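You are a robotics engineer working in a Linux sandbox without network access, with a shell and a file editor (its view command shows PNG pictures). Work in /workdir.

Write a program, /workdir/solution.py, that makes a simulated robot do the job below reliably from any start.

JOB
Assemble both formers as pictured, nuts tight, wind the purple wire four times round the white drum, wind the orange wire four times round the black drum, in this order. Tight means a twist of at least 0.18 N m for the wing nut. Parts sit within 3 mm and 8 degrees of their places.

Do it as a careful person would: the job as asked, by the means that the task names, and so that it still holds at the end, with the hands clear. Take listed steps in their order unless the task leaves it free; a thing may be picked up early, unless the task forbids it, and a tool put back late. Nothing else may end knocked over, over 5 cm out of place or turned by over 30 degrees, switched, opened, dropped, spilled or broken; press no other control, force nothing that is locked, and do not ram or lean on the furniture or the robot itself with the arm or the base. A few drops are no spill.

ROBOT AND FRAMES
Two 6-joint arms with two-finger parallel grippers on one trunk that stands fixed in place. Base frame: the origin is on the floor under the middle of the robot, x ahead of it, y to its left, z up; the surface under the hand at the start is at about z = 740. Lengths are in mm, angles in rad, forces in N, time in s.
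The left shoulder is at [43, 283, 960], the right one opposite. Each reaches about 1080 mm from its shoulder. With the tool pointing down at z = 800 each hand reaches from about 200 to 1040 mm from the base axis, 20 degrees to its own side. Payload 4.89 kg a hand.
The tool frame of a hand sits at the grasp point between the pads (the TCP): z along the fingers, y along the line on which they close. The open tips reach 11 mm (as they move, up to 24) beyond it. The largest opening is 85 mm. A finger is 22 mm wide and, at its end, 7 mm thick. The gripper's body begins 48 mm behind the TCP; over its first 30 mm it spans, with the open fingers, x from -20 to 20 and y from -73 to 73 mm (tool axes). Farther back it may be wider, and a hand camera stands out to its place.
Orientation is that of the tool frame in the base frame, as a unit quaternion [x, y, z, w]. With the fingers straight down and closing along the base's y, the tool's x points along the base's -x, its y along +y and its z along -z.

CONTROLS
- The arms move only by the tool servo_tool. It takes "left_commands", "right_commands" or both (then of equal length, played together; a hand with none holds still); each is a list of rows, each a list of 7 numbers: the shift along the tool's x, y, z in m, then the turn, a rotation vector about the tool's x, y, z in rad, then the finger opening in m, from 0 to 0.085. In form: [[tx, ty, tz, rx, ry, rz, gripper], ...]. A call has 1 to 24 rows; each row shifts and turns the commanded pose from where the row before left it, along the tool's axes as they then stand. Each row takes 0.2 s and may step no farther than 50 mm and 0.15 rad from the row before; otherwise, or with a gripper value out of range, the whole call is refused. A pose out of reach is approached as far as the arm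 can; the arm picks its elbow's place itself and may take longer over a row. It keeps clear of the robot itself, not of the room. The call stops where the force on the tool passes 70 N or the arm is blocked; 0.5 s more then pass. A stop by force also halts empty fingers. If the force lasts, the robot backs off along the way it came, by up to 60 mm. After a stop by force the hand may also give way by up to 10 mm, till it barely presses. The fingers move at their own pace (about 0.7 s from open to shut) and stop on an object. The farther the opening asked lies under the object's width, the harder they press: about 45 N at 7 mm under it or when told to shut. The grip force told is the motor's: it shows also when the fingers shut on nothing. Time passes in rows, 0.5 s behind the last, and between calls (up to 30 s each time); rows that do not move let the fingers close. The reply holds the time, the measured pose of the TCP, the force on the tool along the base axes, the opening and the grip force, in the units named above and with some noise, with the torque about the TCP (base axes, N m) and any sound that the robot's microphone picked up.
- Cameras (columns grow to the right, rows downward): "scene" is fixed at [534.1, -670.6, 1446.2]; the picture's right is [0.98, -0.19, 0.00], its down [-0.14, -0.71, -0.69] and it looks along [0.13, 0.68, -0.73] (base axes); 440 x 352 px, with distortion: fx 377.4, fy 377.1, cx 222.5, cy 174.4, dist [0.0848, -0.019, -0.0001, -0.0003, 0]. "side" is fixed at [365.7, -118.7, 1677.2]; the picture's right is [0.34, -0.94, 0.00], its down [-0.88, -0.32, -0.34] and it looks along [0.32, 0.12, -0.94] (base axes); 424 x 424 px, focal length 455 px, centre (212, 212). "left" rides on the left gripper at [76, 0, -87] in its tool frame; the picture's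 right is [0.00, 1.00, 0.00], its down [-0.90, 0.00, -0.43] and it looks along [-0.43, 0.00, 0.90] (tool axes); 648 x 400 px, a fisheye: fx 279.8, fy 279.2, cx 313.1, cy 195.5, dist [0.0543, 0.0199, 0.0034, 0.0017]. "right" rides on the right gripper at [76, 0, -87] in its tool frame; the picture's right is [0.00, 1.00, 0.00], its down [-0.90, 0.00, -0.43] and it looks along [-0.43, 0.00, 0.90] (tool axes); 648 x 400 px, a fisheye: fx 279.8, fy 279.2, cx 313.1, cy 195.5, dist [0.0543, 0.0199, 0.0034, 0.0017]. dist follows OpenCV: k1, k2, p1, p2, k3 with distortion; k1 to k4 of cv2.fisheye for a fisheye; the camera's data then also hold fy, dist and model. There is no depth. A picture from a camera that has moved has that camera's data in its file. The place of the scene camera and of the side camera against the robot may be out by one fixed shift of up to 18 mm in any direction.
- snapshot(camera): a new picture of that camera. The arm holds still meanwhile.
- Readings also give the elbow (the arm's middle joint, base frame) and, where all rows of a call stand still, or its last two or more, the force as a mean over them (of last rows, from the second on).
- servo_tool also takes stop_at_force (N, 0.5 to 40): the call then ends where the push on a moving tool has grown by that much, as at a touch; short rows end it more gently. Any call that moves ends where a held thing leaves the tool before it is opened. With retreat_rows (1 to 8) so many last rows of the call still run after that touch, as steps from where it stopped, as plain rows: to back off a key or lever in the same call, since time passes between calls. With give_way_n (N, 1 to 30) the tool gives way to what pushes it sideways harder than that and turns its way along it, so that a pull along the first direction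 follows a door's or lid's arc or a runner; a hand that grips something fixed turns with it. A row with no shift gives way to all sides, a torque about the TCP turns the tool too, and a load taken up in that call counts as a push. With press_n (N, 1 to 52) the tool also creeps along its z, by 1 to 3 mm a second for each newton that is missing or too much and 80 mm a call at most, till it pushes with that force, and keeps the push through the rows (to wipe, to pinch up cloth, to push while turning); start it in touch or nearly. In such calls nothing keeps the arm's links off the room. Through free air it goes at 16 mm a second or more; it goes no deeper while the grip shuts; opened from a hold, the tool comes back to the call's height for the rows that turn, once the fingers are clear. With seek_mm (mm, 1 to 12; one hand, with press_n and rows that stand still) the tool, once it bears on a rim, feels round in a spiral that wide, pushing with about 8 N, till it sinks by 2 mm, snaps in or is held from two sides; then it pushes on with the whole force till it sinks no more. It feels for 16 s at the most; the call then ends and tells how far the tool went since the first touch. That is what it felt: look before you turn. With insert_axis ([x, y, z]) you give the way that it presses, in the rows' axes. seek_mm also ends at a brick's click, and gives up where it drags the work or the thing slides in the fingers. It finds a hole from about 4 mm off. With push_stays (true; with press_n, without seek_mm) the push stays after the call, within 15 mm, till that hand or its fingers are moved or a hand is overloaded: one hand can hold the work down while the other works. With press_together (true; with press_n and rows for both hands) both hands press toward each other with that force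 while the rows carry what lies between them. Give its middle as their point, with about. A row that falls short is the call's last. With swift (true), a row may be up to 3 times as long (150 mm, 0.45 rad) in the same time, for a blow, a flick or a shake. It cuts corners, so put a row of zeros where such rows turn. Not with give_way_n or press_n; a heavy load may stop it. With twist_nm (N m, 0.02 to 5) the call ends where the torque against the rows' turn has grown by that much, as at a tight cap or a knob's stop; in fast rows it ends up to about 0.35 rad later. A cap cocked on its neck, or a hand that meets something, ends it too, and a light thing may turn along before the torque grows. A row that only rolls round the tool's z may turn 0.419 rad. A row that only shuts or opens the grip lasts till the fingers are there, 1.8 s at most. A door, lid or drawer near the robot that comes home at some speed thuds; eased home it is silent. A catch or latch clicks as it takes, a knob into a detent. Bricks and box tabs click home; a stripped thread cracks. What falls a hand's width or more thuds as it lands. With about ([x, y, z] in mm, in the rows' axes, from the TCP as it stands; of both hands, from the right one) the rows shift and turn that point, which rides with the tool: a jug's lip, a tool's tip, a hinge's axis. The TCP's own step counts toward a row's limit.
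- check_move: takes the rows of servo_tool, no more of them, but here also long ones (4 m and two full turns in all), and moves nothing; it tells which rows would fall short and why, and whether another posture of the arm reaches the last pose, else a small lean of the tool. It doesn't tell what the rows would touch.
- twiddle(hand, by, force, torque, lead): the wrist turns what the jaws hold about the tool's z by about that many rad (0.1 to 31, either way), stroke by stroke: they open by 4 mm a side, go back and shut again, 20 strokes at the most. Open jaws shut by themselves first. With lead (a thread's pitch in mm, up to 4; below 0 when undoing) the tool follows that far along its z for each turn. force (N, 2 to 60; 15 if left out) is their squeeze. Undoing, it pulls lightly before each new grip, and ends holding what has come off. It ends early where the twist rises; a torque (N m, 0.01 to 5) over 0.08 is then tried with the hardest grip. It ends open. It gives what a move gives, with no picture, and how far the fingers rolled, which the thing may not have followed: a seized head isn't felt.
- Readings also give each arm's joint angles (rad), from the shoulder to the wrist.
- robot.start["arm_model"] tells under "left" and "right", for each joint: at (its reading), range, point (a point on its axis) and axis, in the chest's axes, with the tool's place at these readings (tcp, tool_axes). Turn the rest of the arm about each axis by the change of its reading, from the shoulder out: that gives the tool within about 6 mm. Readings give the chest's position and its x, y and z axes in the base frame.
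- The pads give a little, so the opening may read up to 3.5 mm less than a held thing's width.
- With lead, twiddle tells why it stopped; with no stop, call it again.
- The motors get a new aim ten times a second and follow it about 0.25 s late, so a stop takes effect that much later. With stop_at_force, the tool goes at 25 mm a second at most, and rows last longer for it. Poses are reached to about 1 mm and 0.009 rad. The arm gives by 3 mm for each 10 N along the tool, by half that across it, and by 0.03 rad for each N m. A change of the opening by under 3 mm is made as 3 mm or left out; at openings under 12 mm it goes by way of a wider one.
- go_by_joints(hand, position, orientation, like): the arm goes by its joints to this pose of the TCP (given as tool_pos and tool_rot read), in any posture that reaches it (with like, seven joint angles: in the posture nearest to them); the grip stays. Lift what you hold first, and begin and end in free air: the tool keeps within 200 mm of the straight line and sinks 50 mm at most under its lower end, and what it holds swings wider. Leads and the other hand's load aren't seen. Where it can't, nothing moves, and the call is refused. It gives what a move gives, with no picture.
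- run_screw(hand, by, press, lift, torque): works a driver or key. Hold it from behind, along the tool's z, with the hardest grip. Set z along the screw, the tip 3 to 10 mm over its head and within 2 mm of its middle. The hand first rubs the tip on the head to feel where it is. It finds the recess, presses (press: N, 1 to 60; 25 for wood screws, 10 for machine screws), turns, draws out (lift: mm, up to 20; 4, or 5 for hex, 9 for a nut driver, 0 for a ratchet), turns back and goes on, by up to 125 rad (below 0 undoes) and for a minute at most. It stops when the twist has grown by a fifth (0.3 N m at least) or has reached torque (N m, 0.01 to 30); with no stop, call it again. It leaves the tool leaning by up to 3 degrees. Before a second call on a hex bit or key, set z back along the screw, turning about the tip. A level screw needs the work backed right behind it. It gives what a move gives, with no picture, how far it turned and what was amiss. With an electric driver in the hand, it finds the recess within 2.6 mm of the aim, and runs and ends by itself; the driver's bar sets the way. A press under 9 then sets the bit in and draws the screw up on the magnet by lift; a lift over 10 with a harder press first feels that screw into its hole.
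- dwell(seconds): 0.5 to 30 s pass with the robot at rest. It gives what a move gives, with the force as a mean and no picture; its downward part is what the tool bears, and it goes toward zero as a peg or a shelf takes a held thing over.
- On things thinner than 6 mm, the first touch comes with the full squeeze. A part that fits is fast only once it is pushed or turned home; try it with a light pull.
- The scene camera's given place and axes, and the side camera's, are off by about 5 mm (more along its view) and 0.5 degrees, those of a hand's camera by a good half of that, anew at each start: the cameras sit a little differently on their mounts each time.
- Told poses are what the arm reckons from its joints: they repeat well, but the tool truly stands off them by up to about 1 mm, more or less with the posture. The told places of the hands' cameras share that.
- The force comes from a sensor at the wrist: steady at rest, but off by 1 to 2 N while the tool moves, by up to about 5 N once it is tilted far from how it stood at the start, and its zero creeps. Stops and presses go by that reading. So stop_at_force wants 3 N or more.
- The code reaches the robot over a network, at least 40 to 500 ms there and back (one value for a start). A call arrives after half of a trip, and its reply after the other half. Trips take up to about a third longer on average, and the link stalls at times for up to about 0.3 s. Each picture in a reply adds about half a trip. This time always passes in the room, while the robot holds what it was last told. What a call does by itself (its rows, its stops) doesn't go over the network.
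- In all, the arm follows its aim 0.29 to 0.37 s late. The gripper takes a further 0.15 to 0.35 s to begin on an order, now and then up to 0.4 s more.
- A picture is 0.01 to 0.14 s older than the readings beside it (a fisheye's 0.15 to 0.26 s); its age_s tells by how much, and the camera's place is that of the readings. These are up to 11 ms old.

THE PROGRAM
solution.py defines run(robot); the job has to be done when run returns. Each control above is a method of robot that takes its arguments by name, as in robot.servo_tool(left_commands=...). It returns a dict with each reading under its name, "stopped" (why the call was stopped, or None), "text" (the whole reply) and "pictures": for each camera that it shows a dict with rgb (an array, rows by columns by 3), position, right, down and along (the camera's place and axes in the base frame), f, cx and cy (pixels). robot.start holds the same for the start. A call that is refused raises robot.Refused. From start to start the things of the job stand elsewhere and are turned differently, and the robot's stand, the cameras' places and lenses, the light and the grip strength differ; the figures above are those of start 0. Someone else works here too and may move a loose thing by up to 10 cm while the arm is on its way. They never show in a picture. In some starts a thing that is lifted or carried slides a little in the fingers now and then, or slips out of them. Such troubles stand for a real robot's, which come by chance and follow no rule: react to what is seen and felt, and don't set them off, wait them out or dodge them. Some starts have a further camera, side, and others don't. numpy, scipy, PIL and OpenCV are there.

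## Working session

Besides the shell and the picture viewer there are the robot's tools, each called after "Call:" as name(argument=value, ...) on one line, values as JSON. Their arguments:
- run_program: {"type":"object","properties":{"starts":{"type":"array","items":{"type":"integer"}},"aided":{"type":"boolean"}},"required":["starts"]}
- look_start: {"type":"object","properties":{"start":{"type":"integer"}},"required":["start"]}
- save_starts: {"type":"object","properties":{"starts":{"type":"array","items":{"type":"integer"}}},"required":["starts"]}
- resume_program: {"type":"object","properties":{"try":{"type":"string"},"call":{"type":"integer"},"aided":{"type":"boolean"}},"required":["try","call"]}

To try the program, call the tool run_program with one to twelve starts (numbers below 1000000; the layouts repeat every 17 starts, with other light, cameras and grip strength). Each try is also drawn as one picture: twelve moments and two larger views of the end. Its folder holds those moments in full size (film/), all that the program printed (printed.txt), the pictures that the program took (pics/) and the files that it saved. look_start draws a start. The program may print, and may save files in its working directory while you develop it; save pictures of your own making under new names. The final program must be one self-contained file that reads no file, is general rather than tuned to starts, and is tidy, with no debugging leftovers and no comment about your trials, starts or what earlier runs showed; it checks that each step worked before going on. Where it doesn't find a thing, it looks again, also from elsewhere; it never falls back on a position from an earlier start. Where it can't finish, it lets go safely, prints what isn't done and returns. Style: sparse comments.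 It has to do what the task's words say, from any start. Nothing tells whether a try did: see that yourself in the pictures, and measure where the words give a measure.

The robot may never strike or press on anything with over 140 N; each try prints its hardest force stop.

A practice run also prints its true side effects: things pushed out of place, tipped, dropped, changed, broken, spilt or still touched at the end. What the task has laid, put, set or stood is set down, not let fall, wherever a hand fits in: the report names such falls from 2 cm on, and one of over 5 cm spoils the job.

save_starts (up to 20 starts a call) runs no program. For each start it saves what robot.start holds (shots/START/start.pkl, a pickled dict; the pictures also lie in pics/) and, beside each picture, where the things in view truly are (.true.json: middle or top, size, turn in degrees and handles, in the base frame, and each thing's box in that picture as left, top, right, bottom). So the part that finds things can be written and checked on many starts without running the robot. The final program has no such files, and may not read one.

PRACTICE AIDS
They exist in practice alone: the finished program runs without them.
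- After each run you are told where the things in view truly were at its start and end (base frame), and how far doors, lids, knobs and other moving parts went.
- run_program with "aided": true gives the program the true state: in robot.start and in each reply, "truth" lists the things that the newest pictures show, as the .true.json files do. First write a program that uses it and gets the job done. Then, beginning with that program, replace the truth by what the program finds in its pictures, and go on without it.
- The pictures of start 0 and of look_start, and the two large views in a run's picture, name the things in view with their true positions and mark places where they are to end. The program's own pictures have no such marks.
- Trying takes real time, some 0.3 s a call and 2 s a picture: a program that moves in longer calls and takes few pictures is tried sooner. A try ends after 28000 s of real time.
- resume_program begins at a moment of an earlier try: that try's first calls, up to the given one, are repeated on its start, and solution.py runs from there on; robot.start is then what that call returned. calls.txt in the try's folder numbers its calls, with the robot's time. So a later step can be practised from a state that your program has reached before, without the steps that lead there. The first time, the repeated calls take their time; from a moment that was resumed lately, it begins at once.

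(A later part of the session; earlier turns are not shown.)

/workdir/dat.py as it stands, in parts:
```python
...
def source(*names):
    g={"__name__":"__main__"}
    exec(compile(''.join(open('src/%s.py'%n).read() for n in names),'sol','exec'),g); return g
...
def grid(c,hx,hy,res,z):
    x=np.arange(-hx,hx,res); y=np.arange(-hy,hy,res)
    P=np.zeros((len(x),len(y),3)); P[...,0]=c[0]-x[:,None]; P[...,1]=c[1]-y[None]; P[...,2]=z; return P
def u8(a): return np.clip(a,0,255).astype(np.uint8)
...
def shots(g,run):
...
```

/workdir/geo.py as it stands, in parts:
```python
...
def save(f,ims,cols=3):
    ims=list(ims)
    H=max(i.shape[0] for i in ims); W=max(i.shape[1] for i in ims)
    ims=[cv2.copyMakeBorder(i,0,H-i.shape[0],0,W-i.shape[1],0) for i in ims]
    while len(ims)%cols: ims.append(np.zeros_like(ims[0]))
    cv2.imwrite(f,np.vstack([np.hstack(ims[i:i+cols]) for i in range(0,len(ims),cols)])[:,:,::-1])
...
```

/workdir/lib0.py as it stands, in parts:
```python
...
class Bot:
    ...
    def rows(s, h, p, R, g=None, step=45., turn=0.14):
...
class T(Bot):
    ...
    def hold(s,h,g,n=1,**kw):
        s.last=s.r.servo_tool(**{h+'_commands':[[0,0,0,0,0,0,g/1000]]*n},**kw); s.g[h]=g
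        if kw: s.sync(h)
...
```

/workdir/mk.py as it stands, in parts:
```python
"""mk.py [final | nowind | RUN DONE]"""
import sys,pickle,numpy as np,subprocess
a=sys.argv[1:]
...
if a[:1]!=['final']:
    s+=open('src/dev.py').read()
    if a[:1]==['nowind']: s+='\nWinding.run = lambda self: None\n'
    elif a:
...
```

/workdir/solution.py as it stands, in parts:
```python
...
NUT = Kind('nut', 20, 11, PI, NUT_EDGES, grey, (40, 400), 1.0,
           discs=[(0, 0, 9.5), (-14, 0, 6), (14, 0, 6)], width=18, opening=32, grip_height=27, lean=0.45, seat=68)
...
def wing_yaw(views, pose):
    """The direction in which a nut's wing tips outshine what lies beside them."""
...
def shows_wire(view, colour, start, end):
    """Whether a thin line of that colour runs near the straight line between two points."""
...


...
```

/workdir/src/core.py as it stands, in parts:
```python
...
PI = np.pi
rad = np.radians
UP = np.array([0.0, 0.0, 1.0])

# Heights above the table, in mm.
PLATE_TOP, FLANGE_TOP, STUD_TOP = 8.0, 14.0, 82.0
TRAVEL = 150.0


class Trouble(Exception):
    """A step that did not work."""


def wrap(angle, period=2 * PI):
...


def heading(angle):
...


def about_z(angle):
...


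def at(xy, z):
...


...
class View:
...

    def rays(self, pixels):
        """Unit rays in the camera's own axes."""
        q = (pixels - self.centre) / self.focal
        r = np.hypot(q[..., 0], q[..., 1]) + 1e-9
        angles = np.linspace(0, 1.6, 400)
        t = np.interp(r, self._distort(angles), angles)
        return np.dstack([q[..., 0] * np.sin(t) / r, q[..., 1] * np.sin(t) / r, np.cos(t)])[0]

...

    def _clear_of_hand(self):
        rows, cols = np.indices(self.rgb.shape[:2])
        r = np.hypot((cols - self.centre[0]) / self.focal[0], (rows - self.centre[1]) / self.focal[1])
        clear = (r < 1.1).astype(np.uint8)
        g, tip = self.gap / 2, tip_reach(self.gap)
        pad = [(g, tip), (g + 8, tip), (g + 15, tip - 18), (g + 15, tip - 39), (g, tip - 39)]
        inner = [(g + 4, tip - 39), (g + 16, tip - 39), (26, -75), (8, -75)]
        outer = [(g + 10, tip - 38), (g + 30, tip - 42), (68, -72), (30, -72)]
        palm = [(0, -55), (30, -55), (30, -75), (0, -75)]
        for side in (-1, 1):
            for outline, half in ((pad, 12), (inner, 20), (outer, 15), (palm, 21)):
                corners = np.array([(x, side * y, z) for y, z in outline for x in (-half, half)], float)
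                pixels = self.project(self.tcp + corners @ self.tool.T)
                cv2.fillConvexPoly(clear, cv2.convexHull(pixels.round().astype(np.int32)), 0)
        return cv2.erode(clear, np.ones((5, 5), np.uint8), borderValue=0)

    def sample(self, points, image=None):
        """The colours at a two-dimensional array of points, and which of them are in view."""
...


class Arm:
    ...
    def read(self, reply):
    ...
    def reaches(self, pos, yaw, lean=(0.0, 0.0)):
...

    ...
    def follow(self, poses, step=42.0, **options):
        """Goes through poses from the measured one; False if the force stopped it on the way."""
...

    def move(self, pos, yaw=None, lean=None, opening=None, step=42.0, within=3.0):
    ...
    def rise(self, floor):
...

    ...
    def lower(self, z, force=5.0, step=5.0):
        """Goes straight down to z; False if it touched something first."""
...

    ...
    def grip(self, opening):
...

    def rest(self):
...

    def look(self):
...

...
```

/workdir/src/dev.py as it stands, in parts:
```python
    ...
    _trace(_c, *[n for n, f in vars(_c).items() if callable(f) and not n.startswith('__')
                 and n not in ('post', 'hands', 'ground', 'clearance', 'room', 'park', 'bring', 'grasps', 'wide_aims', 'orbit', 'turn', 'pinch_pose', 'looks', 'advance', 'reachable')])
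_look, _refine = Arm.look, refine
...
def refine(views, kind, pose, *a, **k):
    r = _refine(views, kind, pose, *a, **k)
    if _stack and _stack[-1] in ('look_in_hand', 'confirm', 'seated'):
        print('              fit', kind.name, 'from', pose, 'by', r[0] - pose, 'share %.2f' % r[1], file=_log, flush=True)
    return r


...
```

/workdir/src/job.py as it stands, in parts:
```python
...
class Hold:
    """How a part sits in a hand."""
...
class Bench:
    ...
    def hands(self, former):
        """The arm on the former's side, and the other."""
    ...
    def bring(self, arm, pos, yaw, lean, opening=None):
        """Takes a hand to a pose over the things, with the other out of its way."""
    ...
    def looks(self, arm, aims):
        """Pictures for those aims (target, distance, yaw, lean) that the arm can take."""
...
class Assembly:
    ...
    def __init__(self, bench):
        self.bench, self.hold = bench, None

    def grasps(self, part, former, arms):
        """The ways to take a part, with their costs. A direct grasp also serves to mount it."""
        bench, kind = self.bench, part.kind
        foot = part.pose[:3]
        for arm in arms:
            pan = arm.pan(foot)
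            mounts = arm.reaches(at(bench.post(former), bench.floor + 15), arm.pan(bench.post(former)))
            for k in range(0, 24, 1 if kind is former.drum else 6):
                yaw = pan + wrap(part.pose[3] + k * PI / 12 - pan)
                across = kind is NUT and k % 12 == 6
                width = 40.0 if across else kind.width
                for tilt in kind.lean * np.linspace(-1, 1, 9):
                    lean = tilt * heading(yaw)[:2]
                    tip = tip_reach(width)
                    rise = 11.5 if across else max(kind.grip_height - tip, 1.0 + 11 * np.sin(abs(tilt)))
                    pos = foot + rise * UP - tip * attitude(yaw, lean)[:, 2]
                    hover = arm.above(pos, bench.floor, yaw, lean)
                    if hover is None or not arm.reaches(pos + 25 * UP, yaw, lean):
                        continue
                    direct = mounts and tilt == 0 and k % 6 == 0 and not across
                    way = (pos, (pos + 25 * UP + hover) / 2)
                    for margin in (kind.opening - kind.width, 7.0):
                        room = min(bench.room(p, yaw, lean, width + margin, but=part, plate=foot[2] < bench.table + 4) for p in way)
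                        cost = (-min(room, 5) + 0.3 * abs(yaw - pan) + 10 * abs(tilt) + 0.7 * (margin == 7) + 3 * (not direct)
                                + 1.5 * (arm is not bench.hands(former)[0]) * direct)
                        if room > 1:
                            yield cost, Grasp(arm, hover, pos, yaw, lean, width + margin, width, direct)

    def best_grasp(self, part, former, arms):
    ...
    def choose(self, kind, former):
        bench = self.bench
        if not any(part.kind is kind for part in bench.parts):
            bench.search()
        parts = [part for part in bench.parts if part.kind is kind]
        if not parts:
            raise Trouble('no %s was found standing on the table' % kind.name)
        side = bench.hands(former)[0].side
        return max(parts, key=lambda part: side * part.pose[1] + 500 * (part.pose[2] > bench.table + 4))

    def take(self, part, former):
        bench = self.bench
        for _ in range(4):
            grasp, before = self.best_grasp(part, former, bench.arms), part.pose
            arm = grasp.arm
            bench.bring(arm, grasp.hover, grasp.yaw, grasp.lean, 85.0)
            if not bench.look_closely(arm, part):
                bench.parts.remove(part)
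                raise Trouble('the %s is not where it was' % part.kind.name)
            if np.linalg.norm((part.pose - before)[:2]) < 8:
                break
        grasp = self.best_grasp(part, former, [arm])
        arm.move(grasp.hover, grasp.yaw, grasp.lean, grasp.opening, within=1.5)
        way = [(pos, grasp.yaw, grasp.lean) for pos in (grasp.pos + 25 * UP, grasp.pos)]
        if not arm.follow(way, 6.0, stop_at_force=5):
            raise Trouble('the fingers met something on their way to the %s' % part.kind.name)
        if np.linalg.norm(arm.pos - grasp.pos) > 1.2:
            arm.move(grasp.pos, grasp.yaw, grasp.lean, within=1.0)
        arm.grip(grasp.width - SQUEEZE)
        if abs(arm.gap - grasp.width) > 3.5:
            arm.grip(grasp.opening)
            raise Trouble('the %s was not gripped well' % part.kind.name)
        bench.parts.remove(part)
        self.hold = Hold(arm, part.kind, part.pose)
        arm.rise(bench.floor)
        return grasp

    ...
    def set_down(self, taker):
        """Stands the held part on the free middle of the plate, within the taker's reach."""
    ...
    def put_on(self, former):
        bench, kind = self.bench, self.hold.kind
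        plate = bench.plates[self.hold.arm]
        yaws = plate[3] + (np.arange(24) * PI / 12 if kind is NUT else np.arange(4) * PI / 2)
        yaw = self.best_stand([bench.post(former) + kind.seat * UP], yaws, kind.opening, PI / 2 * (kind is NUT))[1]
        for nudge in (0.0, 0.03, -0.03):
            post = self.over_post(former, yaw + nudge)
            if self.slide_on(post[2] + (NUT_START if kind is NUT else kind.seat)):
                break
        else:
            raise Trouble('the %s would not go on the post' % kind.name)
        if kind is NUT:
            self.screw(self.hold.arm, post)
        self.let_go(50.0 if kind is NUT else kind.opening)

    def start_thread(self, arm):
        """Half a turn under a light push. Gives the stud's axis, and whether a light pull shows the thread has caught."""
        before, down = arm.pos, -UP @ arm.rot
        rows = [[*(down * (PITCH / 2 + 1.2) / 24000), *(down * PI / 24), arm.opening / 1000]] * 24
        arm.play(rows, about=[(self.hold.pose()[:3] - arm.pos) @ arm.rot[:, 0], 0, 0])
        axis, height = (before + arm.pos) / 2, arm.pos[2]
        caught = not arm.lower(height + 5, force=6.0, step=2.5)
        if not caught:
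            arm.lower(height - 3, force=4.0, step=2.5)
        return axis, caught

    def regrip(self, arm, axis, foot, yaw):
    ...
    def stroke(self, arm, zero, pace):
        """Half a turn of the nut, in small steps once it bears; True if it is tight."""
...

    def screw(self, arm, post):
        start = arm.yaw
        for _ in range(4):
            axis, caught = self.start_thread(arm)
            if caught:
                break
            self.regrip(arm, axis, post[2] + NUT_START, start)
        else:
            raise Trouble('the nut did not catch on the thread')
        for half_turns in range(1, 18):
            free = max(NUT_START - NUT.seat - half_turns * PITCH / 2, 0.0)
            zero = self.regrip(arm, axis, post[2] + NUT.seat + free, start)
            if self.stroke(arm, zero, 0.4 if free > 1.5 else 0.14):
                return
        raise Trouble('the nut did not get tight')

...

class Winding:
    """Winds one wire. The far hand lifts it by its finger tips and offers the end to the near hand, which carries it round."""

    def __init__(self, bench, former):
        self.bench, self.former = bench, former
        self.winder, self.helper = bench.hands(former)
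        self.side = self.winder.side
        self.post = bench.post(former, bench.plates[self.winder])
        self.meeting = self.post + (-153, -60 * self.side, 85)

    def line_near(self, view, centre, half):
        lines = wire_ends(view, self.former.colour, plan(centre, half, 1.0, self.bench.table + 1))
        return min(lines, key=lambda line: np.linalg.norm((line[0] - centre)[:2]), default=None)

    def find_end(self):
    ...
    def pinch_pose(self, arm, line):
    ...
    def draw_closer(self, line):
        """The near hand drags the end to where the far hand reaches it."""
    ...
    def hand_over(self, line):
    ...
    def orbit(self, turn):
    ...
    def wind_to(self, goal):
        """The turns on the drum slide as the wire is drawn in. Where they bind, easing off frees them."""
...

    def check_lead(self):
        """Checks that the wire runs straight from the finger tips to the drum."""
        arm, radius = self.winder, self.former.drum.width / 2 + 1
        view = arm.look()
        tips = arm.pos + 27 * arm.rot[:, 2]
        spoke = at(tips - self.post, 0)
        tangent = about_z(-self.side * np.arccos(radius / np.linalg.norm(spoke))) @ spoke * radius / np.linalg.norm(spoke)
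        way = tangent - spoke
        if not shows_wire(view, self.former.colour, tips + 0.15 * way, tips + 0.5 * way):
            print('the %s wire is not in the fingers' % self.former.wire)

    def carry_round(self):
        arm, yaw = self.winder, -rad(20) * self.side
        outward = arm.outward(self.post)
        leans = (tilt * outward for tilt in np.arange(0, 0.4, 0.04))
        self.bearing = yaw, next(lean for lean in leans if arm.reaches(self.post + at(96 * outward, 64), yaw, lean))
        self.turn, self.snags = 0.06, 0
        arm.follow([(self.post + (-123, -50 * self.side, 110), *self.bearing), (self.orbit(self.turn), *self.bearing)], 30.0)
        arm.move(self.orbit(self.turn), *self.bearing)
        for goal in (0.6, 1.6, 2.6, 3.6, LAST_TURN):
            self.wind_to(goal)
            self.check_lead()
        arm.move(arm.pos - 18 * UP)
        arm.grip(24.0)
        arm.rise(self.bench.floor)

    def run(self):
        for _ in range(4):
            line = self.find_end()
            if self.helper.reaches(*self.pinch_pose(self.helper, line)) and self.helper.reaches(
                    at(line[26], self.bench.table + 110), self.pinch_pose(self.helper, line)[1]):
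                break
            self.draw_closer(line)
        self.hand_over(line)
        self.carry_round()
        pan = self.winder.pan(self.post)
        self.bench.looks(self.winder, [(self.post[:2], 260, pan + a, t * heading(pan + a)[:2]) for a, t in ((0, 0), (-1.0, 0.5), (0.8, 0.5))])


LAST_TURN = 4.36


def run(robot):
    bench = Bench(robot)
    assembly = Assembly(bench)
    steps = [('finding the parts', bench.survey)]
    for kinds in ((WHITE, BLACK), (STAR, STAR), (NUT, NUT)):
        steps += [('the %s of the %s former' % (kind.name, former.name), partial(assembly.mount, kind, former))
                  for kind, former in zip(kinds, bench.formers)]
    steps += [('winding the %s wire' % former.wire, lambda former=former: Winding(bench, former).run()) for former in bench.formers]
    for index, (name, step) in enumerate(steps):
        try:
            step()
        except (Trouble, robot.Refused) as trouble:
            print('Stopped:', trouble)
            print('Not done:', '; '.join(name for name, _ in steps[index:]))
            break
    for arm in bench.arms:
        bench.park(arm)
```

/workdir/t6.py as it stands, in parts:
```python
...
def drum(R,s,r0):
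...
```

```bash
cd /workdir && python - <<'EOF'
s=open('src/job.py').read()
def rep(a,b,n=1):
    global s
    assert s.count(a)>=1,a
    s=s.replace(a,b) if n==0 else s.replace(a,b,n)
rep('''        self.bench, self.hold = bench, None
''','''        self.bench, self.hold, self.tried = bench, None, []
''')
rep('''                                + 1.5 * (arm is not bench.hands(former)[0]) * direct)
''','''                                + 1.5 * (arm is not bench.hands(former)[0]) * direct
                                + sum(3 for old in self.tried if np.linalg.norm(old.pos - pos) < 6 and abs(old.yaw - yaw) < 0.2))
''')
rep('''        return max(parts, key=lambda part: side * part.pose[1] + 500 * (part.pose[2] > bench.table + 4))
''','''        parts.sort(key=lambda part: -side * part.pose[1] - 500 * (part.pose[2] > bench.table + 4))
        return next((part for part in parts if any(self.grasps(part, former, bench.arms))), parts[0])
''')
rep('''        grasp = self.best_grasp(part, former, [arm])
        arm.move(''','''        grasp = self.best_grasp(part, former, [arm])
        self.tried.append(grasp)
        arm.move(''')
rep('''        bench.parts.remove(part)
        self.hold = Hold(''','''        bench.parts.remove(part)
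        self.tried.clear()
        self.hold = Hold(''')
a=s.index("        if kind is NUT:\n            self.screw(self.hold.arm, post)"); b=s.index("    def start_thread")
s=s[:a]+'''        if kind is NUT:
            self.screw(self.hold.arm, post, NUT_START)
        else:
            self.let_go(kind.opening)

'''+s[b:]
rep('''@ arm.rot[:, 0], 0, 0])
        axis,''','''@ arm.rot[:, 0], 0, 0], twist_nm=0.3)
        axis,''')
a=s.index("    def screw(self, arm, post):"); b=s.index("class Winding:")
s=s[:a]+'''    def screw(self, arm, post, height):
        """Turns the held nut, which stands at that height on the stud, until it is tight, and lets it go."""
        start = arm.yaw
        try:
            for _ in range(4):
                axis, caught = self.start_thread(arm) if height > NUT.seat + 3 else (arm.pos, True)
                if caught:
                    break
                self.regrip(arm, axis, post[2] + height, start)
            else:
                raise Trouble('the nut did not catch on the thread')
            for half_turns in range(1, 18):
                free = max(height - NUT.seat - half_turns * PITCH / 2, 0.0)
                zero = self.regrip(arm, axis, post[2] + NUT.seat + free, arm.yaw + PI * round((start - arm.yaw) / PI))
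                if self.stroke(arm, zero, 0.4 if free > 1.5 else 0.14):
                    return
            raise Trouble('the nut did not get tight')
        finally:
            self.let_go(50.0)

    def resume_screwing(self, arm, former, pose):
        post = self.bench.post(former, self.bench.plates[arm])
        yaw = arm.pan(post) + PI / 2 + wrap(pose[3] - arm.pan(post) - PI / 2, PI)
        arm.move(arm.pos, yaw, (0, 0), 50.0)
        self.regrip(arm, pose[:2], pose[2], yaw)
        self.screw(arm, post, pose[2] - post[2])

    def on_post(self, arm, kind, former):
        """The pose in which a picture from above shows the part on the post, or None."""
        bench = self.bench
        post, yaw = bench.post(former, bench.plates[arm]), bench.plates[arm][3]
        for turn in (0.0, 1.2 * np.sign(arm.pan(post) - arm.yaw)):
            bench.bring(arm, at(post, bench.floor), arm.yaw + turn, (0, 0), kind.opening + 18)
            view, fits = arm.look(), []
            for height in (NUT.seat, NUT_START) if kind is NUT else (kind.seat,):
                pose = np.array([*post + height * UP, yaw, 0, 0])
                if kind is NUT:
                    pose[3] = wing_yaw([view], pose)
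                seen, share = refine([view], kind, pose, (2.5, 1.5, 1), (1, 1, 3, 0.1, 0, 0))
                fits.append((share * (np.abs(seen - pose)[:3].max() < 4.5), seen))
            share, seen = max(fits, key=lambda item: item[0])
            if share > 0.42:
                return seen
        return None

    def fetch(self, kind, former):
        """Takes a part in a grasp that serves to mount it, by way of the plate if need be."""
        for _ in range(4):
            if self.take(self.choose(kind, former), former).direct:
                return
            self.set_down(self.bench.hands(former)[0])
        raise Trouble('the %s could not be taken the right way' % kind.name)

    def mount(self, kind, former):
        bench, arm, seen = self.bench, None, None
        for _ in range(8):
            try:
                if seen is None:
                    self.fetch(kind, former)
                    self.put_on(former)
                else:
                    self.resume_screwing(arm, former, seen)
                finished = True
            except Trouble as trouble:
                print('Trying again:', trouble)
                finished = False
                self.recover(former)
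            arm = next((arm for arm in bench.arms if np.linalg.norm((arm.pos - bench.post(former))[:2]) < 30), None)
            seen = arm and self.on_post(arm, kind, former)
            if seen is not None and (kind is not NUT or finished and seen[2] < bench.table + NUT.seat + 4):
                former.mounted.append(kind)
                return
        raise Trouble('the %s could not be put on the %s former' % (kind.name, former.name))

    def recover(self, former):
        """Leaves both hands empty and above the things."""
        for arm in self.bench.arms:
            arm.rest()
            arm.rise(self.bench.floor)
        if self.holding():
            try:
                self.set_down(self.bench.hands(former)[0])
            except Trouble as trouble:
                print('Trying again:', trouble)
        if self.holding():
            self.hold.arm.lower(self.bench.table)
            self.let_go(min(self.hold.arm.gap + 14, 85.0))
        self.hold = None

    def holding(self):
        return self.hold is not None and self.hold.arm.gap > self.hold.arm.opening + 2.5


'''+s[b:]
# winding
a=s.index("    def check_lead(self):"); b=s.index("def run(robot):")
s=s[:a]+'''    def check_lead(self):
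        """Checks that the wire runs straight from the finger tips to the drum."""
        arm, radius = self.winder, self.former.drum.width / 2 + 1
        view = arm.look()
        tips = arm.pos + 27 * arm.rot[:, 2]
        spoke = at(tips - self.post, 0)
        length = np.linalg.norm(spoke)
        way = about_z(-self.side * np.arccos(radius / length)) @ spoke * radius / length - spoke
        if not shows_wire(view, self.former.colour, tips + 0.1 * way, tips + 0.4 * way):
            raise Trouble('the %s wire is not in the fingers' % self.former.wire)

    def carry_round(self):
        arm, yaw = self.winder, -rad(20) * self.side
        outward = arm.outward(self.post)
        leans = [tilt * outward for tilt in np.arange(0, 0.4, 0.04)]
        self.bearing = yaw, next((lean for lean in leans if arm.reaches(self.post + at(96 * outward, 64), yaw, lean)), leans[-1])
        self.turn = 0.06
        arm.follow([(self.post + (-123, -50 * self.side, 110), *self.bearing), (self.orbit(self.turn), *self.bearing)], 30.0)
        arm.move(self.orbit(self.turn), *self.bearing)
        for goal in np.arange(0.58, LAST_TURN):
            self.wind_to(goal)
            self.check_lead()
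        self.wind_to(LAST_TURN)
        arm.move(arm.pos - 12 * UP)

    def let_go(self):
        for arm in self.bench.arms:
            if arm.opening < 20:
                arm.grip(24.0)
            arm.rise(self.bench.floor)

    def check_coil(self):
        """Checks that the wire still lies round the drum with the hand clear."""
        pan, radius = self.winder.pan(self.post), self.former.drum.width / 2 + 2
        for yaw in (pan, pan - 0.9, pan + 0.9):
            for view in self.bench.looks(self.winder, [(self.post[:2], 260, yaw, 0.5 * heading(yaw)[:2])]):
                ends = [self.post + radius * heading(yaw + PI + off) + 28 * UP for off in (-0.7, 0.7)]
                if shows_wire(view, self.former.colour, *ends):
                    return
        raise Trouble('the %s wire is not seen on its drum' % self.former.wire)

    def end_in_reach(self):
        for _ in range(4):
            line = self.find_end()
            pos, yaw = self.pinch_pose(self.helper, line)
            if self.helper.reaches(pos, yaw) and self.helper.reaches(at(pos, self.bench.table + 110), yaw):
                return line
            self.draw_closer(line)
        raise Trouble('the end of the %s wire is out of reach' % self.former.wire)

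    def run(self):
        for _ in range(5):
            try:
                self.hand_over(self.end_in_reach())
                self.carry_round()
                break
            except Trouble as trouble:
                if self.turn > 0.6:
                    raise
                print('Trying again:', trouble)
            finally:
                self.let_go()
        else:
            raise Trouble('the %s wire could not be taken up' % self.former.wire)
        self.check_coil()
        self.bench.looks(self.winder, [(self.post[:2], 260, self.winder.pan(self.post), (0, 0))])  # DEV


'''+s[b:]
rep('''85)

    def line_near''','''85)
        self.turn, self.snags, self.bearing = 0.0, 0, None

    def line_near''')
open('src/job.py','w').write(s)
s=open('src/core.py').read()
rep('''# Heights above the table, in mm.
PLATE_TOP, FLANGE_TOP, STUD_TOP = 8.0, 14.0, 82.0
TRAVEL = 150.0
''','''# Heights above the table, in mm.
PLATE_TOP, FLANGE_TOP, STUD_TOP = 8.0, 14.0, 82.0
NUT_START, TRAVEL = 75.0, 150.0

PITCH = 1.25  # mm, of the studs
TIGHT = 0.4  # N m
SQUEEZE = 6.0  # mm by which the fingers are told to close under a part's width
LAST_TURN = 4.36  # turns of the hand that leave four on the drum
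''')
a=s.index("    def rays(self"); b=s.index("    def _clear_of_hand")
s=s[:a]+s[b:]
open('src/core.py','w').write(s)
s=open('src/dev.py').read()
rep("('look_in_hand', 'confirm', 'seated')","('look_in_hand', 'on_post')")
rep("'advance',","'advance', 'holding',")
open('src/dev.py','w').write(s)
EOF
sed -i 's/kind.opening + 18)/min(kind.opening + 18, 85.0))/' src/job.py
python mk.py nowind; python -m pyflakes solution.py 2>/dev/null | head
```

```text
(no output)
```

```bash
cd /workdir && python - <<'EOF'
s=open('src/job.py').read()
s=s.replace(", 0, 0], twist_nm=0.3)",", 0, 0])").replace("free, arm.yaw + PI * round((start - arm.yaw) / PI))","free, start)")
open('src/job.py','w').write(s)
EOF
python mk.py nowind
```

```text
(no output)
```

Call:
run_program(starts=[18,20,22,24,25,26,27,28,29,30,31,32], aided=true)

```text
start 18: the program ran to its end; ended at 634 s after 301 calls; force stops 0; side effects: none; picture: runs/034_start18/film.png
truly, at the start (base frame, mm): white drum middle [789.0, -123.0, 762.0], turned 102.0 degrees; keeper star middle [803.0, 98.0, 744.0], turned -85.0 degrees; black drum middle [621.0, -19.0, 762.0], turned 11.0 degrees; keeper star middle [860.0, -348.0, 744.0], turned 39.0 degrees; wing nut middle [779.0, 10.0, 750.0], turned 140.0 degrees; wing nut middle [584.0, -129.0, 750.0], turned -90.0 degrees; purple wire middle [659.0, 235.0, 741.0]; orange wire middle [662.0, -383.0, 741.0]
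truly, at the end (base frame, mm): white drum middle [703.0, 35.0, 776.0], turned 90.0 degrees; keeper star middle [703.0, 35.0, 803.0], turned -90.0 degrees; black drum middle [703.0, -185.0, 776.0], turned 0.0 degrees; keeper star middle [703.0, -185.0, 803.0], turned 0.0 degrees; wing nut middle [703.0, 35.0, 818.0], turned -137.0 degrees; wing nut middle [703.0, -185.0, 818.0], turned -111.0 degrees; purple wire middle [659.0, 235.0, 741.0]; orange wire middle [662.0, -383.0, 741.0]
ended at 634 s

start 20: the program ran to its end; ended at 552 s after 285 calls; force stops 0; side effects: none; picture: runs/034_start20/film.png
truly, at the start (base frame, mm): white drum middle [857.0, -82.0, 762.0], turned 81.0 degrees; keeper star middle [844.0, 180.0, 744.0], turned 87.0 degrees; black drum middle [871.0, 81.0, 762.0], turned 52.0 degrees; keeper star middle [832.0, -202.0, 744.0], turned 89.0 degrees; wing nut middle [594.0, -23.0, 750.0], turned 60.0 degrees; wing nut middle [791.0, -53.0, 750.0], turned 90.0 degrees; purple wire middle [659.0, 285.0, 741.0]; orange wire middle [662.0, -333.0, 741.0]
truly, at the end (base frame, mm): white drum middle [703.0, 85.0, 776.0], turned 90.0 degrees; keeper star middle [703.0, 85.0, 803.0], turned 90.0 degrees; black drum middle [703.0, -135.0, 776.0], turned 90.0 degrees; keeper star middle [703.0, -136.0, 803.0], turned 90.0 degrees; wing nut middle [703.0, 85.0, 818.0], turned 41.0 degrees; wing nut middle [703.0, -135.0, 818.0], turned 76.0 degrees; purple wire middle [659.0, 285.0, 741.0]; orange wire middle [662.0, -333.0, 741.0]
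ended at 552 s

start 22: the program ran to its end; ended at 735 s after 316 calls; force stops 0; side effects: none; picture: runs/034_start22/film.png
truly, at the start (base frame, mm): white drum middle [801.0, -135.0, 762.0], turned -22.0 degrees; keeper star middle [840.0, 165.0, 744.0], turned -162.0 degrees; black drum middle [619.0, -215.0, 762.0], turned 128.0 degrees; keeper star middle [860.0, -281.0, 744.0], turned -33.0 degrees; wing nut middle [789.0, 1.0, 750.0], turned 53.0 degrees; wing nut middle [611.0, -112.0, 750.0], turned 29.0 degrees; purple wire middle [659.0, 235.0, 741.0]; orange wire middle [662.0, -383.0, 741.0]
truly, at the end (base frame, mm): white drum middle [703.0, 35.0, 776.0], turned 1.0 degrees; keeper star middle [703.0, 35.0, 803.0], turned 180.0 degrees; black drum middle [703.0, -185.0, 776.0], turned 90.0 degrees; keeper star middle [703.0, -185.0, 803.0], turned 0.0 degrees; wing nut middle [703.0, 35.0, 818.0], turned 43.0 degrees; wing nut middle [703.0, -185.0, 818.0], turned 72.0 degrees; purple wire middle [659.0, 235.0, 741.0]; orange wire middle [662.0, -383.0, 741.0]
Trying again: the nut was not gripped well
ended at 735 s

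start 24: the program ran to its end; ended at 961 s after 505 calls; force stops 0; side effects: none; picture: runs/034_start24/film.png
truly, at the start (base frame, mm): white drum middle [920.0, -221.0, 762.0], turned 105.0 degrees; keeper star middle [870.0, -6.0, 744.0], turned -49.0 degrees; black drum middle [839.0, -133.0, 762.0], turned -152.0 degrees; keeper star middle [891.0, -334.0, 744.0], turned 172.0 degrees; wing nut middle [677.0, -211.0, 750.0], turned -27.0 degrees; wing nut middle [644.0, -153.0, 750.0], turned 150.0 degrees; purple wire middle [709.0, 185.0, 741.0]; orange wire middle [712.0, -433.0, 741.0]
truly, at the end (base frame, mm): white drum middle [753.0, -15.0, 776.0], turned 90.0 degrees; keeper star middle [753.0, -15.0, 803.0], turned 0.0 degrees; black drum middle [753.0, -235.0, 777.0], turned -180.0 degrees; keeper star middle [753.0, -235.0, 804.0], turned 180.0 degrees; wing nut middle [637.0, -316.0, 748.0], turned 106.0 degrees; wing nut middle [753.0, -15.0, 818.0], turned -150.0 degrees; purple wire middle [709.0, 185.0, 741.0]; orange wire middle [712.0, -433.0, 741.0]
Trying again: what the right hand held slipped out
Trying again: what the left hand held slipped out
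Trying again: no nut was found standing on the table
Trying again: no nut was found standing on the table
Trying again: no nut was found standing on the table
Trying again: no nut was found standing on the table
Trying again: no nut was found standing on the table
Trying again: no nut was found standing on the table
Trying again: no nut was found standing on the table
Stopped: the nut could not be put on the small former
Not done: the nut of the small former; winding the purple wire; winding the orange wire
ended at 961 s

start 25: the program ran to its end; ended at 738 s after 388 calls; force stops 0; side effects: none; picture: runs/034_start25/film.png
truly, at the start (base frame, mm): white drum middle [905.0, 112.0, 762.0], turned -152.0 degrees; keeper star middle [949.0, 233.0, 744.0], turned -8.0 degrees; black drum middle [721.0, -74.0, 762.0], turned 85.0 degrees; keeper star middle [988.0, -225.0, 744.0], turned 19.0 degrees; wing nut middle [951.0, -55.0, 750.0], turned 161.0 degrees; wing nut middle [676.0, 36.0, 750.0], turned -163.0 degrees; purple wire middle [759.0, 335.0, 741.0]; orange wire middle [762.0, -283.0, 741.0]
truly, at the end (base frame, mm): white drum middle [803.0, 134.0, 776.0], turned -180.0 degrees; keeper star middle [803.0, 134.0, 803.0], turned 0.0 degrees; black drum middle [803.0, -85.0, 776.0], turned 90.0 degrees; keeper star middle [803.0, -85.0, 803.0], turned 0.0 degrees; wing nut middle [803.0, -85.0, 818.0], turned -109.0 degrees; wing nut middle [803.0, 135.0, 818.0], turned -142.0 degrees; purple wire middle [759.0, 335.0, 741.0]; orange wire middle [762.0, -283.0, 741.0]
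Trying again: what the right hand held slipped out
Trying again: what the right hand held slipped out
ended at 738 s

start 26: the program ran to its end; ended at 647 s after 334 calls; force stops 0; side effects: none; picture: runs/034_start26/film.png
truly, at the start (base frame, mm): white drum middle [716.0, -177.0, 762.0], turned -89.0 degrees; keeper star middle [918.0, 92.0, 744.0], turned 1.0 degrees; black drum middle [970.0, -35.0, 762.0], turned -126.0 degrees; keeper star middle [913.0, -218.0, 744.0], turned 125.0 degrees; wing nut middle [693.0, -35.0, 750.0], turned 98.0 degrees; wing nut middle [642.0, -124.0, 750.0], turned -83.0 degrees; purple wire middle [759.0, 235.0, 741.0]; orange wire middle [762.0, -383.0, 741.0]
truly, at the end (base frame, mm): white drum middle [803.0, 35.0, 776.0], turned -90.0 degrees; keeper star middle [803.0, 34.0, 803.0], turned 0.0 degrees; black drum middle [803.0, -185.0, 776.0], turned -180.0 degrees; keeper star middle [803.0, -185.0, 803.0], turned 90.0 degrees; wing nut middle [803.0, 35.0, 818.0], turned -140.0 degrees; wing nut middle [803.0, -185.0, 818.0], turned -162.0 degrees; purple wire middle [759.0, 235.0, 741.0]; orange wire middle [762.0, -383.0, 741.0]
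Trying again: the nut was not gripped well
ended at 647 s

start 27: the program ran to its end; ended at 833 s after 474 calls; force stops 0; side effects: none; picture: runs/034_start27/film.png
truly, at the start (base frame, mm): white drum middle [877.0, -371.0, 762.0], turned 25.0 degrees; keeper star middle [832.0, -123.0, 744.0], turned 108.0 degrees; black drum middle [911.0, 175.0, 762.0], turned 10.0 degrees; keeper star middle [804.0, -235.0, 744.0], turned -46.0 degrees; wing nut middle [566.0, -31.0, 750.0], turned 85.0 degrees; wing nut middle [619.0, -52.0, 750.0], turned -113.0 degrees; purple wire middle [659.0, 235.0, 741.0]; orange wire middle [662.0, -383.0, 741.0]
truly, at the end (base frame, mm): white drum middle [703.0, 35.0, 776.0], turned 0.0 degrees; keeper star middle [703.0, 35.0, 803.0], turned 90.0 degrees; black drum middle [703.0, -185.0, 777.0], turned 0.0 degrees; keeper star middle [703.0, -185.0, 804.0], turned 0.0 degrees; wing nut middle [703.0, 35.0, 818.0], turned -140.0 degrees; wing nut middle [666.0, -80.0, 756.0], turned -82.0 degrees; purple wire middle [659.0, 235.0, 741.0]; orange wire middle [662.0, -383.0, 741.0]
Trying again: what the right hand held slipped out
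Trying again: no nut was found standing on the table
Trying again: no nut was found standing on the table
Trying again: no nut was found standing on the table
Trying again: no nut was found standing on the table
Trying again: no nut was found standing on the table
Trying again: no nut was found standing on the table
Trying again: no nut was found standing on the table
Stopped: the nut could not be put on the small former
Not done: the nut of the small former; winding the purple wire; winding the orange wire
ended at 832 s

start 28: the program ran to its end; ended at 746 s after 333 calls; force stops 0; side effects: none; picture: runs/034_start28/film.png
truly, at the start (base frame, mm): white drum middle [823.0, 23.0, 762.0], turned -173.0 degrees; keeper star middle [810.0, 131.0, 744.0], turned 110.0 degrees; black drum middle [798.0, -153.0, 762.0], turned -75.0 degrees; keeper star middle [859.0, -289.0, 744.0], turned 130.0 degrees; wing nut middle [624.0, -111.0, 750.0], turned -132.0 degrees; wing nut middle [616.0, -23.0, 750.0], turned 51.0 degrees; purple wire middle [659.0, 285.0, 741.0]; orange wire middle [662.0, -333.0, 741.0]
truly, at the end (base frame, mm): white drum middle [703.0, 84.0, 776.0], turned -180.0 degrees; keeper star middle [703.0, 85.0, 803.0], turned 90.0 degrees; black drum middle [703.0, -135.0, 776.0], turned -90.0 degrees; keeper star middle [703.0, -135.0, 803.0], turned 90.0 degrees; wing nut middle [703.0, -135.0, 818.0], turned -105.0 degrees; wing nut middle [703.0, 85.0, 818.0], turned 43.0 degrees; purple wire middle [659.0, 285.0, 741.0]; orange wire middle [662.0, -333.0, 741.0]
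Trying again: what the right hand held slipped out
Trying again: what the left hand held slipped out
ended at 746 s

start 29: the program ran to its end; ended at 710 s after 370 calls; force stops 0; side effects: none; picture: runs/034_start29/film.png
truly, at the start (base frame, mm): white drum middle [943.0, -32.0, 762.0], turned -24.0 degrees; keeper star middle [937.0, 215.0, 744.0], turned 170.0 degrees; black drum middle [883.0, 75.0, 762.0], turned -163.0 degrees; keeper star middle [928.0, -227.0, 744.0], turned -46.0 degrees; wing nut middle [700.0, -11.0, 750.0], turned -51.0 degrees; wing nut middle [684.0, -100.0, 750.0], turned -70.0 degrees; purple wire middle [759.0, 235.0, 741.0]; orange wire middle [762.0, -383.0, 741.0]
truly, at the end (base frame, mm): white drum middle [803.0, 35.0, 776.0], turned 0.0 degrees; keeper star middle [803.0, 35.0, 803.0], turned 180.0 degrees; black drum middle [803.0, -185.0, 776.0], turned 180.0 degrees; keeper star middle [803.0, -185.0, 803.0], turned -90.0 degrees; wing nut middle [803.0, 35.0, 818.0], turned 39.0 degrees; wing nut middle [803.0, -185.0, 818.0], turned 73.0 degrees; purple wire middle [759.0, 235.0, 741.0]; orange wire middle [762.0, -383.0, 741.0]
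Trying again: what the left hand held slipped out
ended at 710 s

start 30: the program ran to its end; ended at 577 s after 294 calls; force stops 0; side effects: none; picture: runs/034_start30/film.png
truly, at the start (base frame, mm): white drum middle [834.0, 26.0, 762.0], turned 110.0 degrees; keeper star middle [844.0, 283.0, 744.0], turned 44.0 degrees; black drum middle [817.0, 144.0, 762.0], turned 110.0 degrees; keeper star middle [821.0, -90.0, 744.0], turned -165.0 degrees; wing nut middle [587.0, 12.0, 750.0], turned 110.0 degrees; wing nut middle [625.0, 173.0, 750.0], turned -131.0 degrees; purple wire middle [659.0, 385.0, 741.0]; orange wire middle [662.0, -233.0, 741.0]
truly, at the end (base frame, mm): white drum middle [703.0, 185.0, 776.0], turned 91.0 degrees; keeper star middle [703.0, 185.0, 803.0], turned 0.0 degrees; black drum middle [703.0, -35.0, 776.0], turned 89.0 degrees; keeper star middle [703.0, -35.0, 803.0], turned 180.0 degrees; wing nut middle [703.0, -35.0, 818.0], turned 73.0 degrees; wing nut middle [703.0, 185.0, 818.0], turned 43.0 degrees; purple wire middle [659.0, 385.0, 741.0]; orange wire middle [662.0, -233.0, 741.0]
ended at 577 s

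start 31: the program ran to its end; ended at 727 s after 317 calls; force stops 0; side effects: none; picture: runs/034_start31/film.png
truly, at the start (base frame, mm): white drum middle [889.0, -174.0, 762.0], turned 158.0 degrees; keeper star middle [946.0, 128.0, 744.0], turned 172.0 degrees; black drum middle [917.0, 39.0, 762.0], turned -55.0 degrees; keeper star middle [948.0, -317.0, 744.0], turned -126.0 degrees; wing nut middle [681.0, -112.0, 750.0], turned -167.0 degrees; wing nut middle [700.0, -182.0, 750.0], turned 97.0 degrees; purple wire middle [759.0, 185.0, 741.0]; orange wire middle [762.0, -433.0, 741.0]
truly, at the end (base frame, mm): white drum middle [803.0, -15.0, 776.0], turned -179.0 degrees; keeper star middle [803.0, -16.0, 803.0], turned -180.0 degrees; black drum middle [803.0, -235.0, 776.0], turned -90.0 degrees; keeper star middle [803.0, -236.0, 803.0], turned -90.0 degrees; wing nut middle [803.0, -15.0, 818.0], turned -138.0 degrees; wing nut middle [803.0, -235.0, 818.0], turned 54.0 degrees; purple wire middle [759.0, 185.0, 741.0]; orange wire middle [762.0, -433.0, 741.0]
ended at 727 s

start 32: the program ran to its end; ended at 770 s after 345 calls; force stops 0; side effects: none; picture: runs/034_start32/film.png
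truly, at the start (base frame, mm): white drum middle [932.0, -151.0, 762.0], turned -14.0 degrees; keeper star middle [892.0, 162.0, 744.0], turned 178.0 degrees; black drum middle [892.0, 17.0, 762.0], turned -93.0 degrees; keeper star middle [901.0, -254.0, 744.0], turned -79.0 degrees; wing nut middle [825.0, -122.0, 750.0], turned -83.0 degrees; wing nut middle [629.0, -132.0, 750.0], turned 62.0 degrees; purple wire middle [709.0, 235.0, 741.0]; orange wire middle [712.0, -383.0, 741.0]
truly, at the end (base frame, mm): white drum middle [753.0, 35.0, 776.0], turned 0.0 degrees; keeper star middle [753.0, 35.0, 803.0], turned 180.0 degrees; black drum middle [753.0, -185.0, 776.0], turned -90.0 degrees; keeper star middle [752.0, -186.0, 803.0], turned -90.0 degrees; wing nut middle [753.0, 35.0, 818.0], turned 42.0 degrees; wing nut middle [753.0, -185.0, 818.0], turned 76.0 degrees; purple wire middle [709.0, 235.0, 741.0]; orange wire middle [712.0, -383.0, 741.0]
Trying again: the white drum was not gripped well
ended at 770 s
```

```bash
cd /workdir; for s in 24 25 27 28 29; do echo "== $s"; grep -n -B2 -A0 'left the tool' runs/034_start$s/log.txt | cut -c1-170; grep -E '> mount|left the tool' runs/034_start$s/log.txt | grep -B1 'left the tool' | grep mount; done; for s in 22 26 32; do echo "== $s"; grep -B16 '! take' runs/034_start$s/log.txt | cut -c1-190; done
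```

```text
== 24
76- 108.0          #56 r servo19 {'stop_at_force': 5} -> [ 919.6 -220.7  782.6] gap 71.9 F [-0.3  0.3  0. ] tz 0.00  
77- 109.8          #57 r servo1  -> [ 919.7 -220.7  783. ] gap 53.5 F [-0.2  0.4 -0.2] tz 0.00  
78: 111.4          #58 r servo5  -> [ 919.7 -220.8  875.7] gap 47.5 F [ 0.1 -0.4  0.3] tz -0.02 stopped in row 5 (right hand): the held thing left the tool; the comma 
--
536- 577.6          #266 l servo22 {'stop_at_force': 5} -> [ 667.9 -206.8  767.3] gap 32.3 F [2.3 1.7 1.3] tz -0.16  
537- 579.3          #267 l servo1  -> [ 667.9 -206.8  767.3] gap 18.2 F [2.4 1.6 1.2] tz -0.16  
538: 581.0          #268 l servo5  -> [ 668.  -205.9  878.6] gap 9.9 F [2.3 1.7 1. ] tz -0.15 stopped in row 5 (left hand): the held thing left the tool; the comman 
  83.8 > mount(white drum, large)
 564.6 > mount(nut, small)
== 25
276- 251.2     < best_stand = [[802.09 -84.26 798.38], 1.57]
277- 251.2     > over_post(small, 1.57)
278: 252.6          #138 r servo8  -> [802.8 -19.9 890. ] gap 42.5 F [-0.5  0.2  0.7] tz 0.00 stopped in row 4 (right hand): the held thing left the tool; the comma heard
--
554- 525.4       > best_stand([[802.62  24.35 747.6 ], [788.62  16.35 747.6 ], [782.62   8.35 747.6 ], [772.62   8.35 747.6 ], [702.62  24.35 739.6 ], [702.62 -35.65 739.
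555- 525.4       < best_stand = [[802.62  24.35 747.6 ], 3.14]
556: 527.1          #279 r servo4  -> [794.4  24.2 891.2] gap 11.2 F [0.7 0.9 0. ] tz -0.07 stopped in row 4 (right hand): the held thing left the tool; the comma heard: 
 197.9 > mount(star, small)
 505.4 > mount(nut, small)
== 27
486- 496.3          #234 r servo20 {'stop_at_force': 5} -> [703.3 -74.8 775.1] gap 32.1 F [ 0.  -1.1  0.3] tz 0.00  
487- 498.0          #235 r servo1  -> [703.3 -74.7 775.1] gap 18.1 F [-0.1 -0.9  0.3] tz 0.00  
488: 499.5          #236 r servo5  -> [703.1 -74.8 879.1] gap 12.5 F [-0.6 -0.9 -0.5] tz 0.00 stopped in row 5 (right hand): the held thing left the tool; the comma 
 448.6 > mount(nut, small)
== 28
245-              fit star from [ 700.09 -135.04  829.93   -0.01    0.     -0.  ] by [ 2.45  0.16 -3.8   0.    0.01  0.01] share 0.92
246- 266.6       < look_in_hand = view
247: 269.0          #126 r servo1  -> [ 703.4 -135.4  855.8] gap 42.4 F [ 1.   0.  -0.1] tz 0.00 stopped in row 1 (right hand): the held thing left the tool; the comma 
--
452- 491.6       < look_in_hand = view
453- 494.0          #220 l servo2  -> [703.9 -27.3 890.8] gap 40.0 F [ 0.4  0.  -0.8] tz -0.01  
454: 496.9          #221 l servo21 {'stop_at_force': 5.0} -> [703.7 -26.8 842.1] gap 34.0 F [ 0.1 -0.2  0. ] tz -0.01 stopped in row 11 (left hand): the held thing left t
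 236.4 > mount(star, small)
 470.4 > mount(nut, small)
== 29
114- 129.4          #72 l servo18 {'stop_at_force': 5} -> [802.8 -76.6 791. ] gap 72.4 F [ 0.  -0.4  0.5] tz 0.02  
115- 131.4          #73 l servo1  -> [802.9 -76.5 791.2] gap 53.6 F [0.  0.2 0.5] tz 0.04  
116: 133.2          #74 l servo4  -> [802.6 -75.7 890.3] gap 47.6 F [-0.1  0.   0. ] tz 0.01 stopped in row 4 (left hand): the held thing left the tool; the comman heard:
  69.5 > mount(white drum, large)
== 22
 497.8       < best_grasp = G(right [ 609.59 -111.87  767.22] yaw 0.50 lean [0. 0.] open 32 direct True)
 502.3          #222 l servo12  -> [ 427.8  429.5 1019. ] gap 49.7 F [ 0.5  0.2 -0.1] tz 0.01  
 505.3          #223 r servo10  -> [ 610.  -112.4  888.8] gap 85.3 F [ 0.4 -0.5  0.2] tz 0.01  
 505.3       > look_closely(right, nut[ 609.59 -111.87  740.22    0.5 ])
 506.7          #224 r dwell  -> [ 610.2 -112.8  888.9] gap 85.3 F [ 0.3 -0.3  0.2] tz 0.02  
 506.7        picture 33
 506.7         > scan([view], [ 609.59 -111.87  740.22    0.5     0.      0.  ], [135, 135], 0.65)
 506.7         < scan = [nut[ 610.43 -112.23  740.22    0.49]]
 506.7       < look_closely = True
 506.7       > best_grasp(nut[ 610.43 -112.23  740.22    0.49], small, [right])
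 506.7       < best_grasp = G(right [ 610.43 -112.23  767.22] yaw 0.49 lean [0. 0.] open 32 direct True)
 509.9          #226 r servo1  -> [ 610.9 -112.1  889.8] gap 31.6 F [ 0.4 -0.1  0.4] tz 0.00  
 515.8          #227 r servo22 {'stop_at_force': 5} -> [ 611.  -112.1  768.4] gap 31.6 F [ 0.3 -0.3  1. ] tz 0.01  
 517.0          #228 r servo1  -> [ 610.2 -112.5  767.2] gap 31.6 F [0.  0.3 0.2] tz 0.02  
 518.6          #229 r servo1  -> [ 610.3 -112.6  767.3] gap 11.6 F [0.1 0.6 0.5] tz 0.02  
 520.4          #230 r servo1  -> [ 610.3 -112.6  767.3] gap 31.6 F [-0.2  0.5  0.3] tz 0.02  
 520.4     ! take: Trouble('the nut was not gripped well')
== 26
 447.9       > best_grasp(nut[ 641.97 -124.48  740.1     1.69], small, [left, right])
 447.9       < best_grasp = G(right [ 641.97 -124.48  767.1 ] yaw 1.69 lean [-0.  0.] open 32 direct True)
 451.9          #241 l servo14  -> [ 430.   429.4 1021.3] gap 49.9 F [ 0.   0.7 -0.3] tz -0.01  
 455.1          #242 r servo13  -> [ 641.8 -123.5  889.2] gap 84.6 F [-0.2  0.5 -0.5] tz 0.02  
 455.1       > look_closely(right, nut[ 641.97 -124.48  740.1     1.69])
 456.2          #243 r dwell  -> [ 641.6 -123.9  889.4] gap 84.6 F [-0.2  0.3 -0.5] tz 0.02  
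 456.2        picture 35
 456.2         > scan([view], [ 641.97 -124.48  740.1     1.69    0.      0.  ], [135, 135], 0.65)
 456.2         < scan = [nut[ 641.69 -124.06  740.1     1.68]]
 456.2       < look_closely = True
 456.2       > best_grasp(nut[ 641.69 -124.06  740.1     1.68], small, [right])
 456.2       < best_grasp = G(right [ 641.69 -124.06  767.1 ] yaw 1.68 lean [-0.  0.] open 32 direct True)
 458.3          #245 r servo1  -> [ 641.7 -123.9  890.3] gap 32.0 F [ 0.1  0.5 -0.2] tz 0.02  
 463.9          #246 r servo22 {'stop_at_force': 5} -> [ 642.  -124.8  767.1] gap 31.6 F [-0.2  0.7  0.4] tz 0.02  
 465.1          #247 r servo1  -> [ 641.4 -124.6  767. ] gap 12.1 F [0. 1. 0.] tz 0.01  
 466.4          #248 r servo1  -> [ 641.5 -124.6  767. ] gap 31.6 F [-0.3  0.9  0.2] tz 0.02  
 466.4     ! take: Trouble('the nut was not gripped well')
== 32
  83.8     > take(white drum[ 932.07 -152.    739.74    1.32], large)
  83.8       > best_grasp(white drum[ 932.07 -152.    739.74    1.32], large, [left, right])
  83.8       < best_grasp = G(right [ 929.19 -152.81  782.51] yaw 0.27 lean [0.14 0.04] open 72 direct False)
  99.2          #51 r servo18  -> [ 929.5 -152.4  889.6] gap 85.1 F [ 0.1 -0.6 -0.6] tz 0.01  
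  99.2       > look_closely(right, white drum[ 932.07 -152.    739.74    1.32])
 100.5          #52 r dwell  -> [ 929.3 -152.2  889.7] gap 85.1 F [ 0.4  0.  -0.9] tz 0.00  
 100.5        picture 16
 100.5         > scan([view], [ 932.07 -152.    739.74    1.32    0.      0.  ], [135, 135], 0.65)
 100.5         < scan = [white drum[ 932.03 -152.34  739.74    1.32], star[ 900.22 -254.94  739.74    0.19], nut[ 824.19 -122.44  739.74    1.7 ]]
 100.5       < look_closely = True
 100.5       > best_grasp(white drum[ 932.03 -152.34  739.74    1.32], large, [right])
 100.5       < best_grasp = G(right [ 929.14 -153.15  782.51] yaw 0.27 lean [0.14 0.04] open 72 direct False)
 103.8          #54 r servo1  -> [ 929.4 -153.2  889.5] gap 72.3 F [ 0.8 -0.6 -1. ] tz 0.01  
 109.0          #55 r servo19 {'stop_at_force': 5} -> [ 928.9 -153.5  782.8] gap 72.3 F [ 0.9 -0.5  0.3] tz 0.00  
 110.7          #56 r servo1  -> [ 929.  -153.5  782.9] gap 47.2 F [ 0.9 -0.4  0.1] tz 0.02  
 112.3          #57 r servo1  -> [ 929.  -153.5  782.9] gap 72.3 F [ 0.8 -0.3  0.2] tz 0.01  
 112.3     ! take: Trouble('the white drum was not gripped well')
```

```bash
cd /workdir && cat > t16.py <<'EOF'
from dat import *
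from PIL import Image
g=source('core','vision','job'); rows=[]
for run,p in (('034_start24',[637,-316,748]),('034_start27',[666,-80,756])):
    V=[v for v in shots(g,run) if 'search' in v.tag][-10:]; p=np.array(p,float); ims=[]
    print([t for v in V for t in v.truth if t['name']=='wing nut' and t['centre'][2]<800][:1])
    V.sort(key=lambda v:np.linalg.norm(v.place-p))
    for v in V[:5]:
        P=grid(p,35,35,0.25,p[2]); c,ok=v.sample(P); im=u8(c*1.2); cv2.putText(im,'%.0f'%np.linalg.norm(v.place-p),(4,18),0,0.6,(255,255,0),1); ims.append(im)
    rows.append(np.hstack(ims))
Image.fromarray(np.vstack(rows)).save('v/b.png')
EOF
python t16.py; grep -n 'picture' runs/034_start24/log.txt | tail -75 | head -8
```

```text
[{'name': 'wing nut', 'centre': [637.0, -316.0, 748.0], 'size': [40.0, 18.0, 20.0], 'yaw': 106.0, 'tilt': 90, 'foot_top_z': [733.0, 764.0]}]
[{'name': 'wing nut', 'centre': [666.0, -80.0, 756.0], 'size': [40.0, 18.0, 20.0], 'yaw': -82.0, 'tilt': 90, 'foot_top_z': [741.0, 772.0]}]
356: 381.6        picture 40
370: 390.7        picture 41
389: 409.5        picture 42
515: 564.6        picture 43
529: 569.0        picture 44
550: 589.8        picture 45
553: 593.5        picture 46
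556: 597.2        picture 47
```

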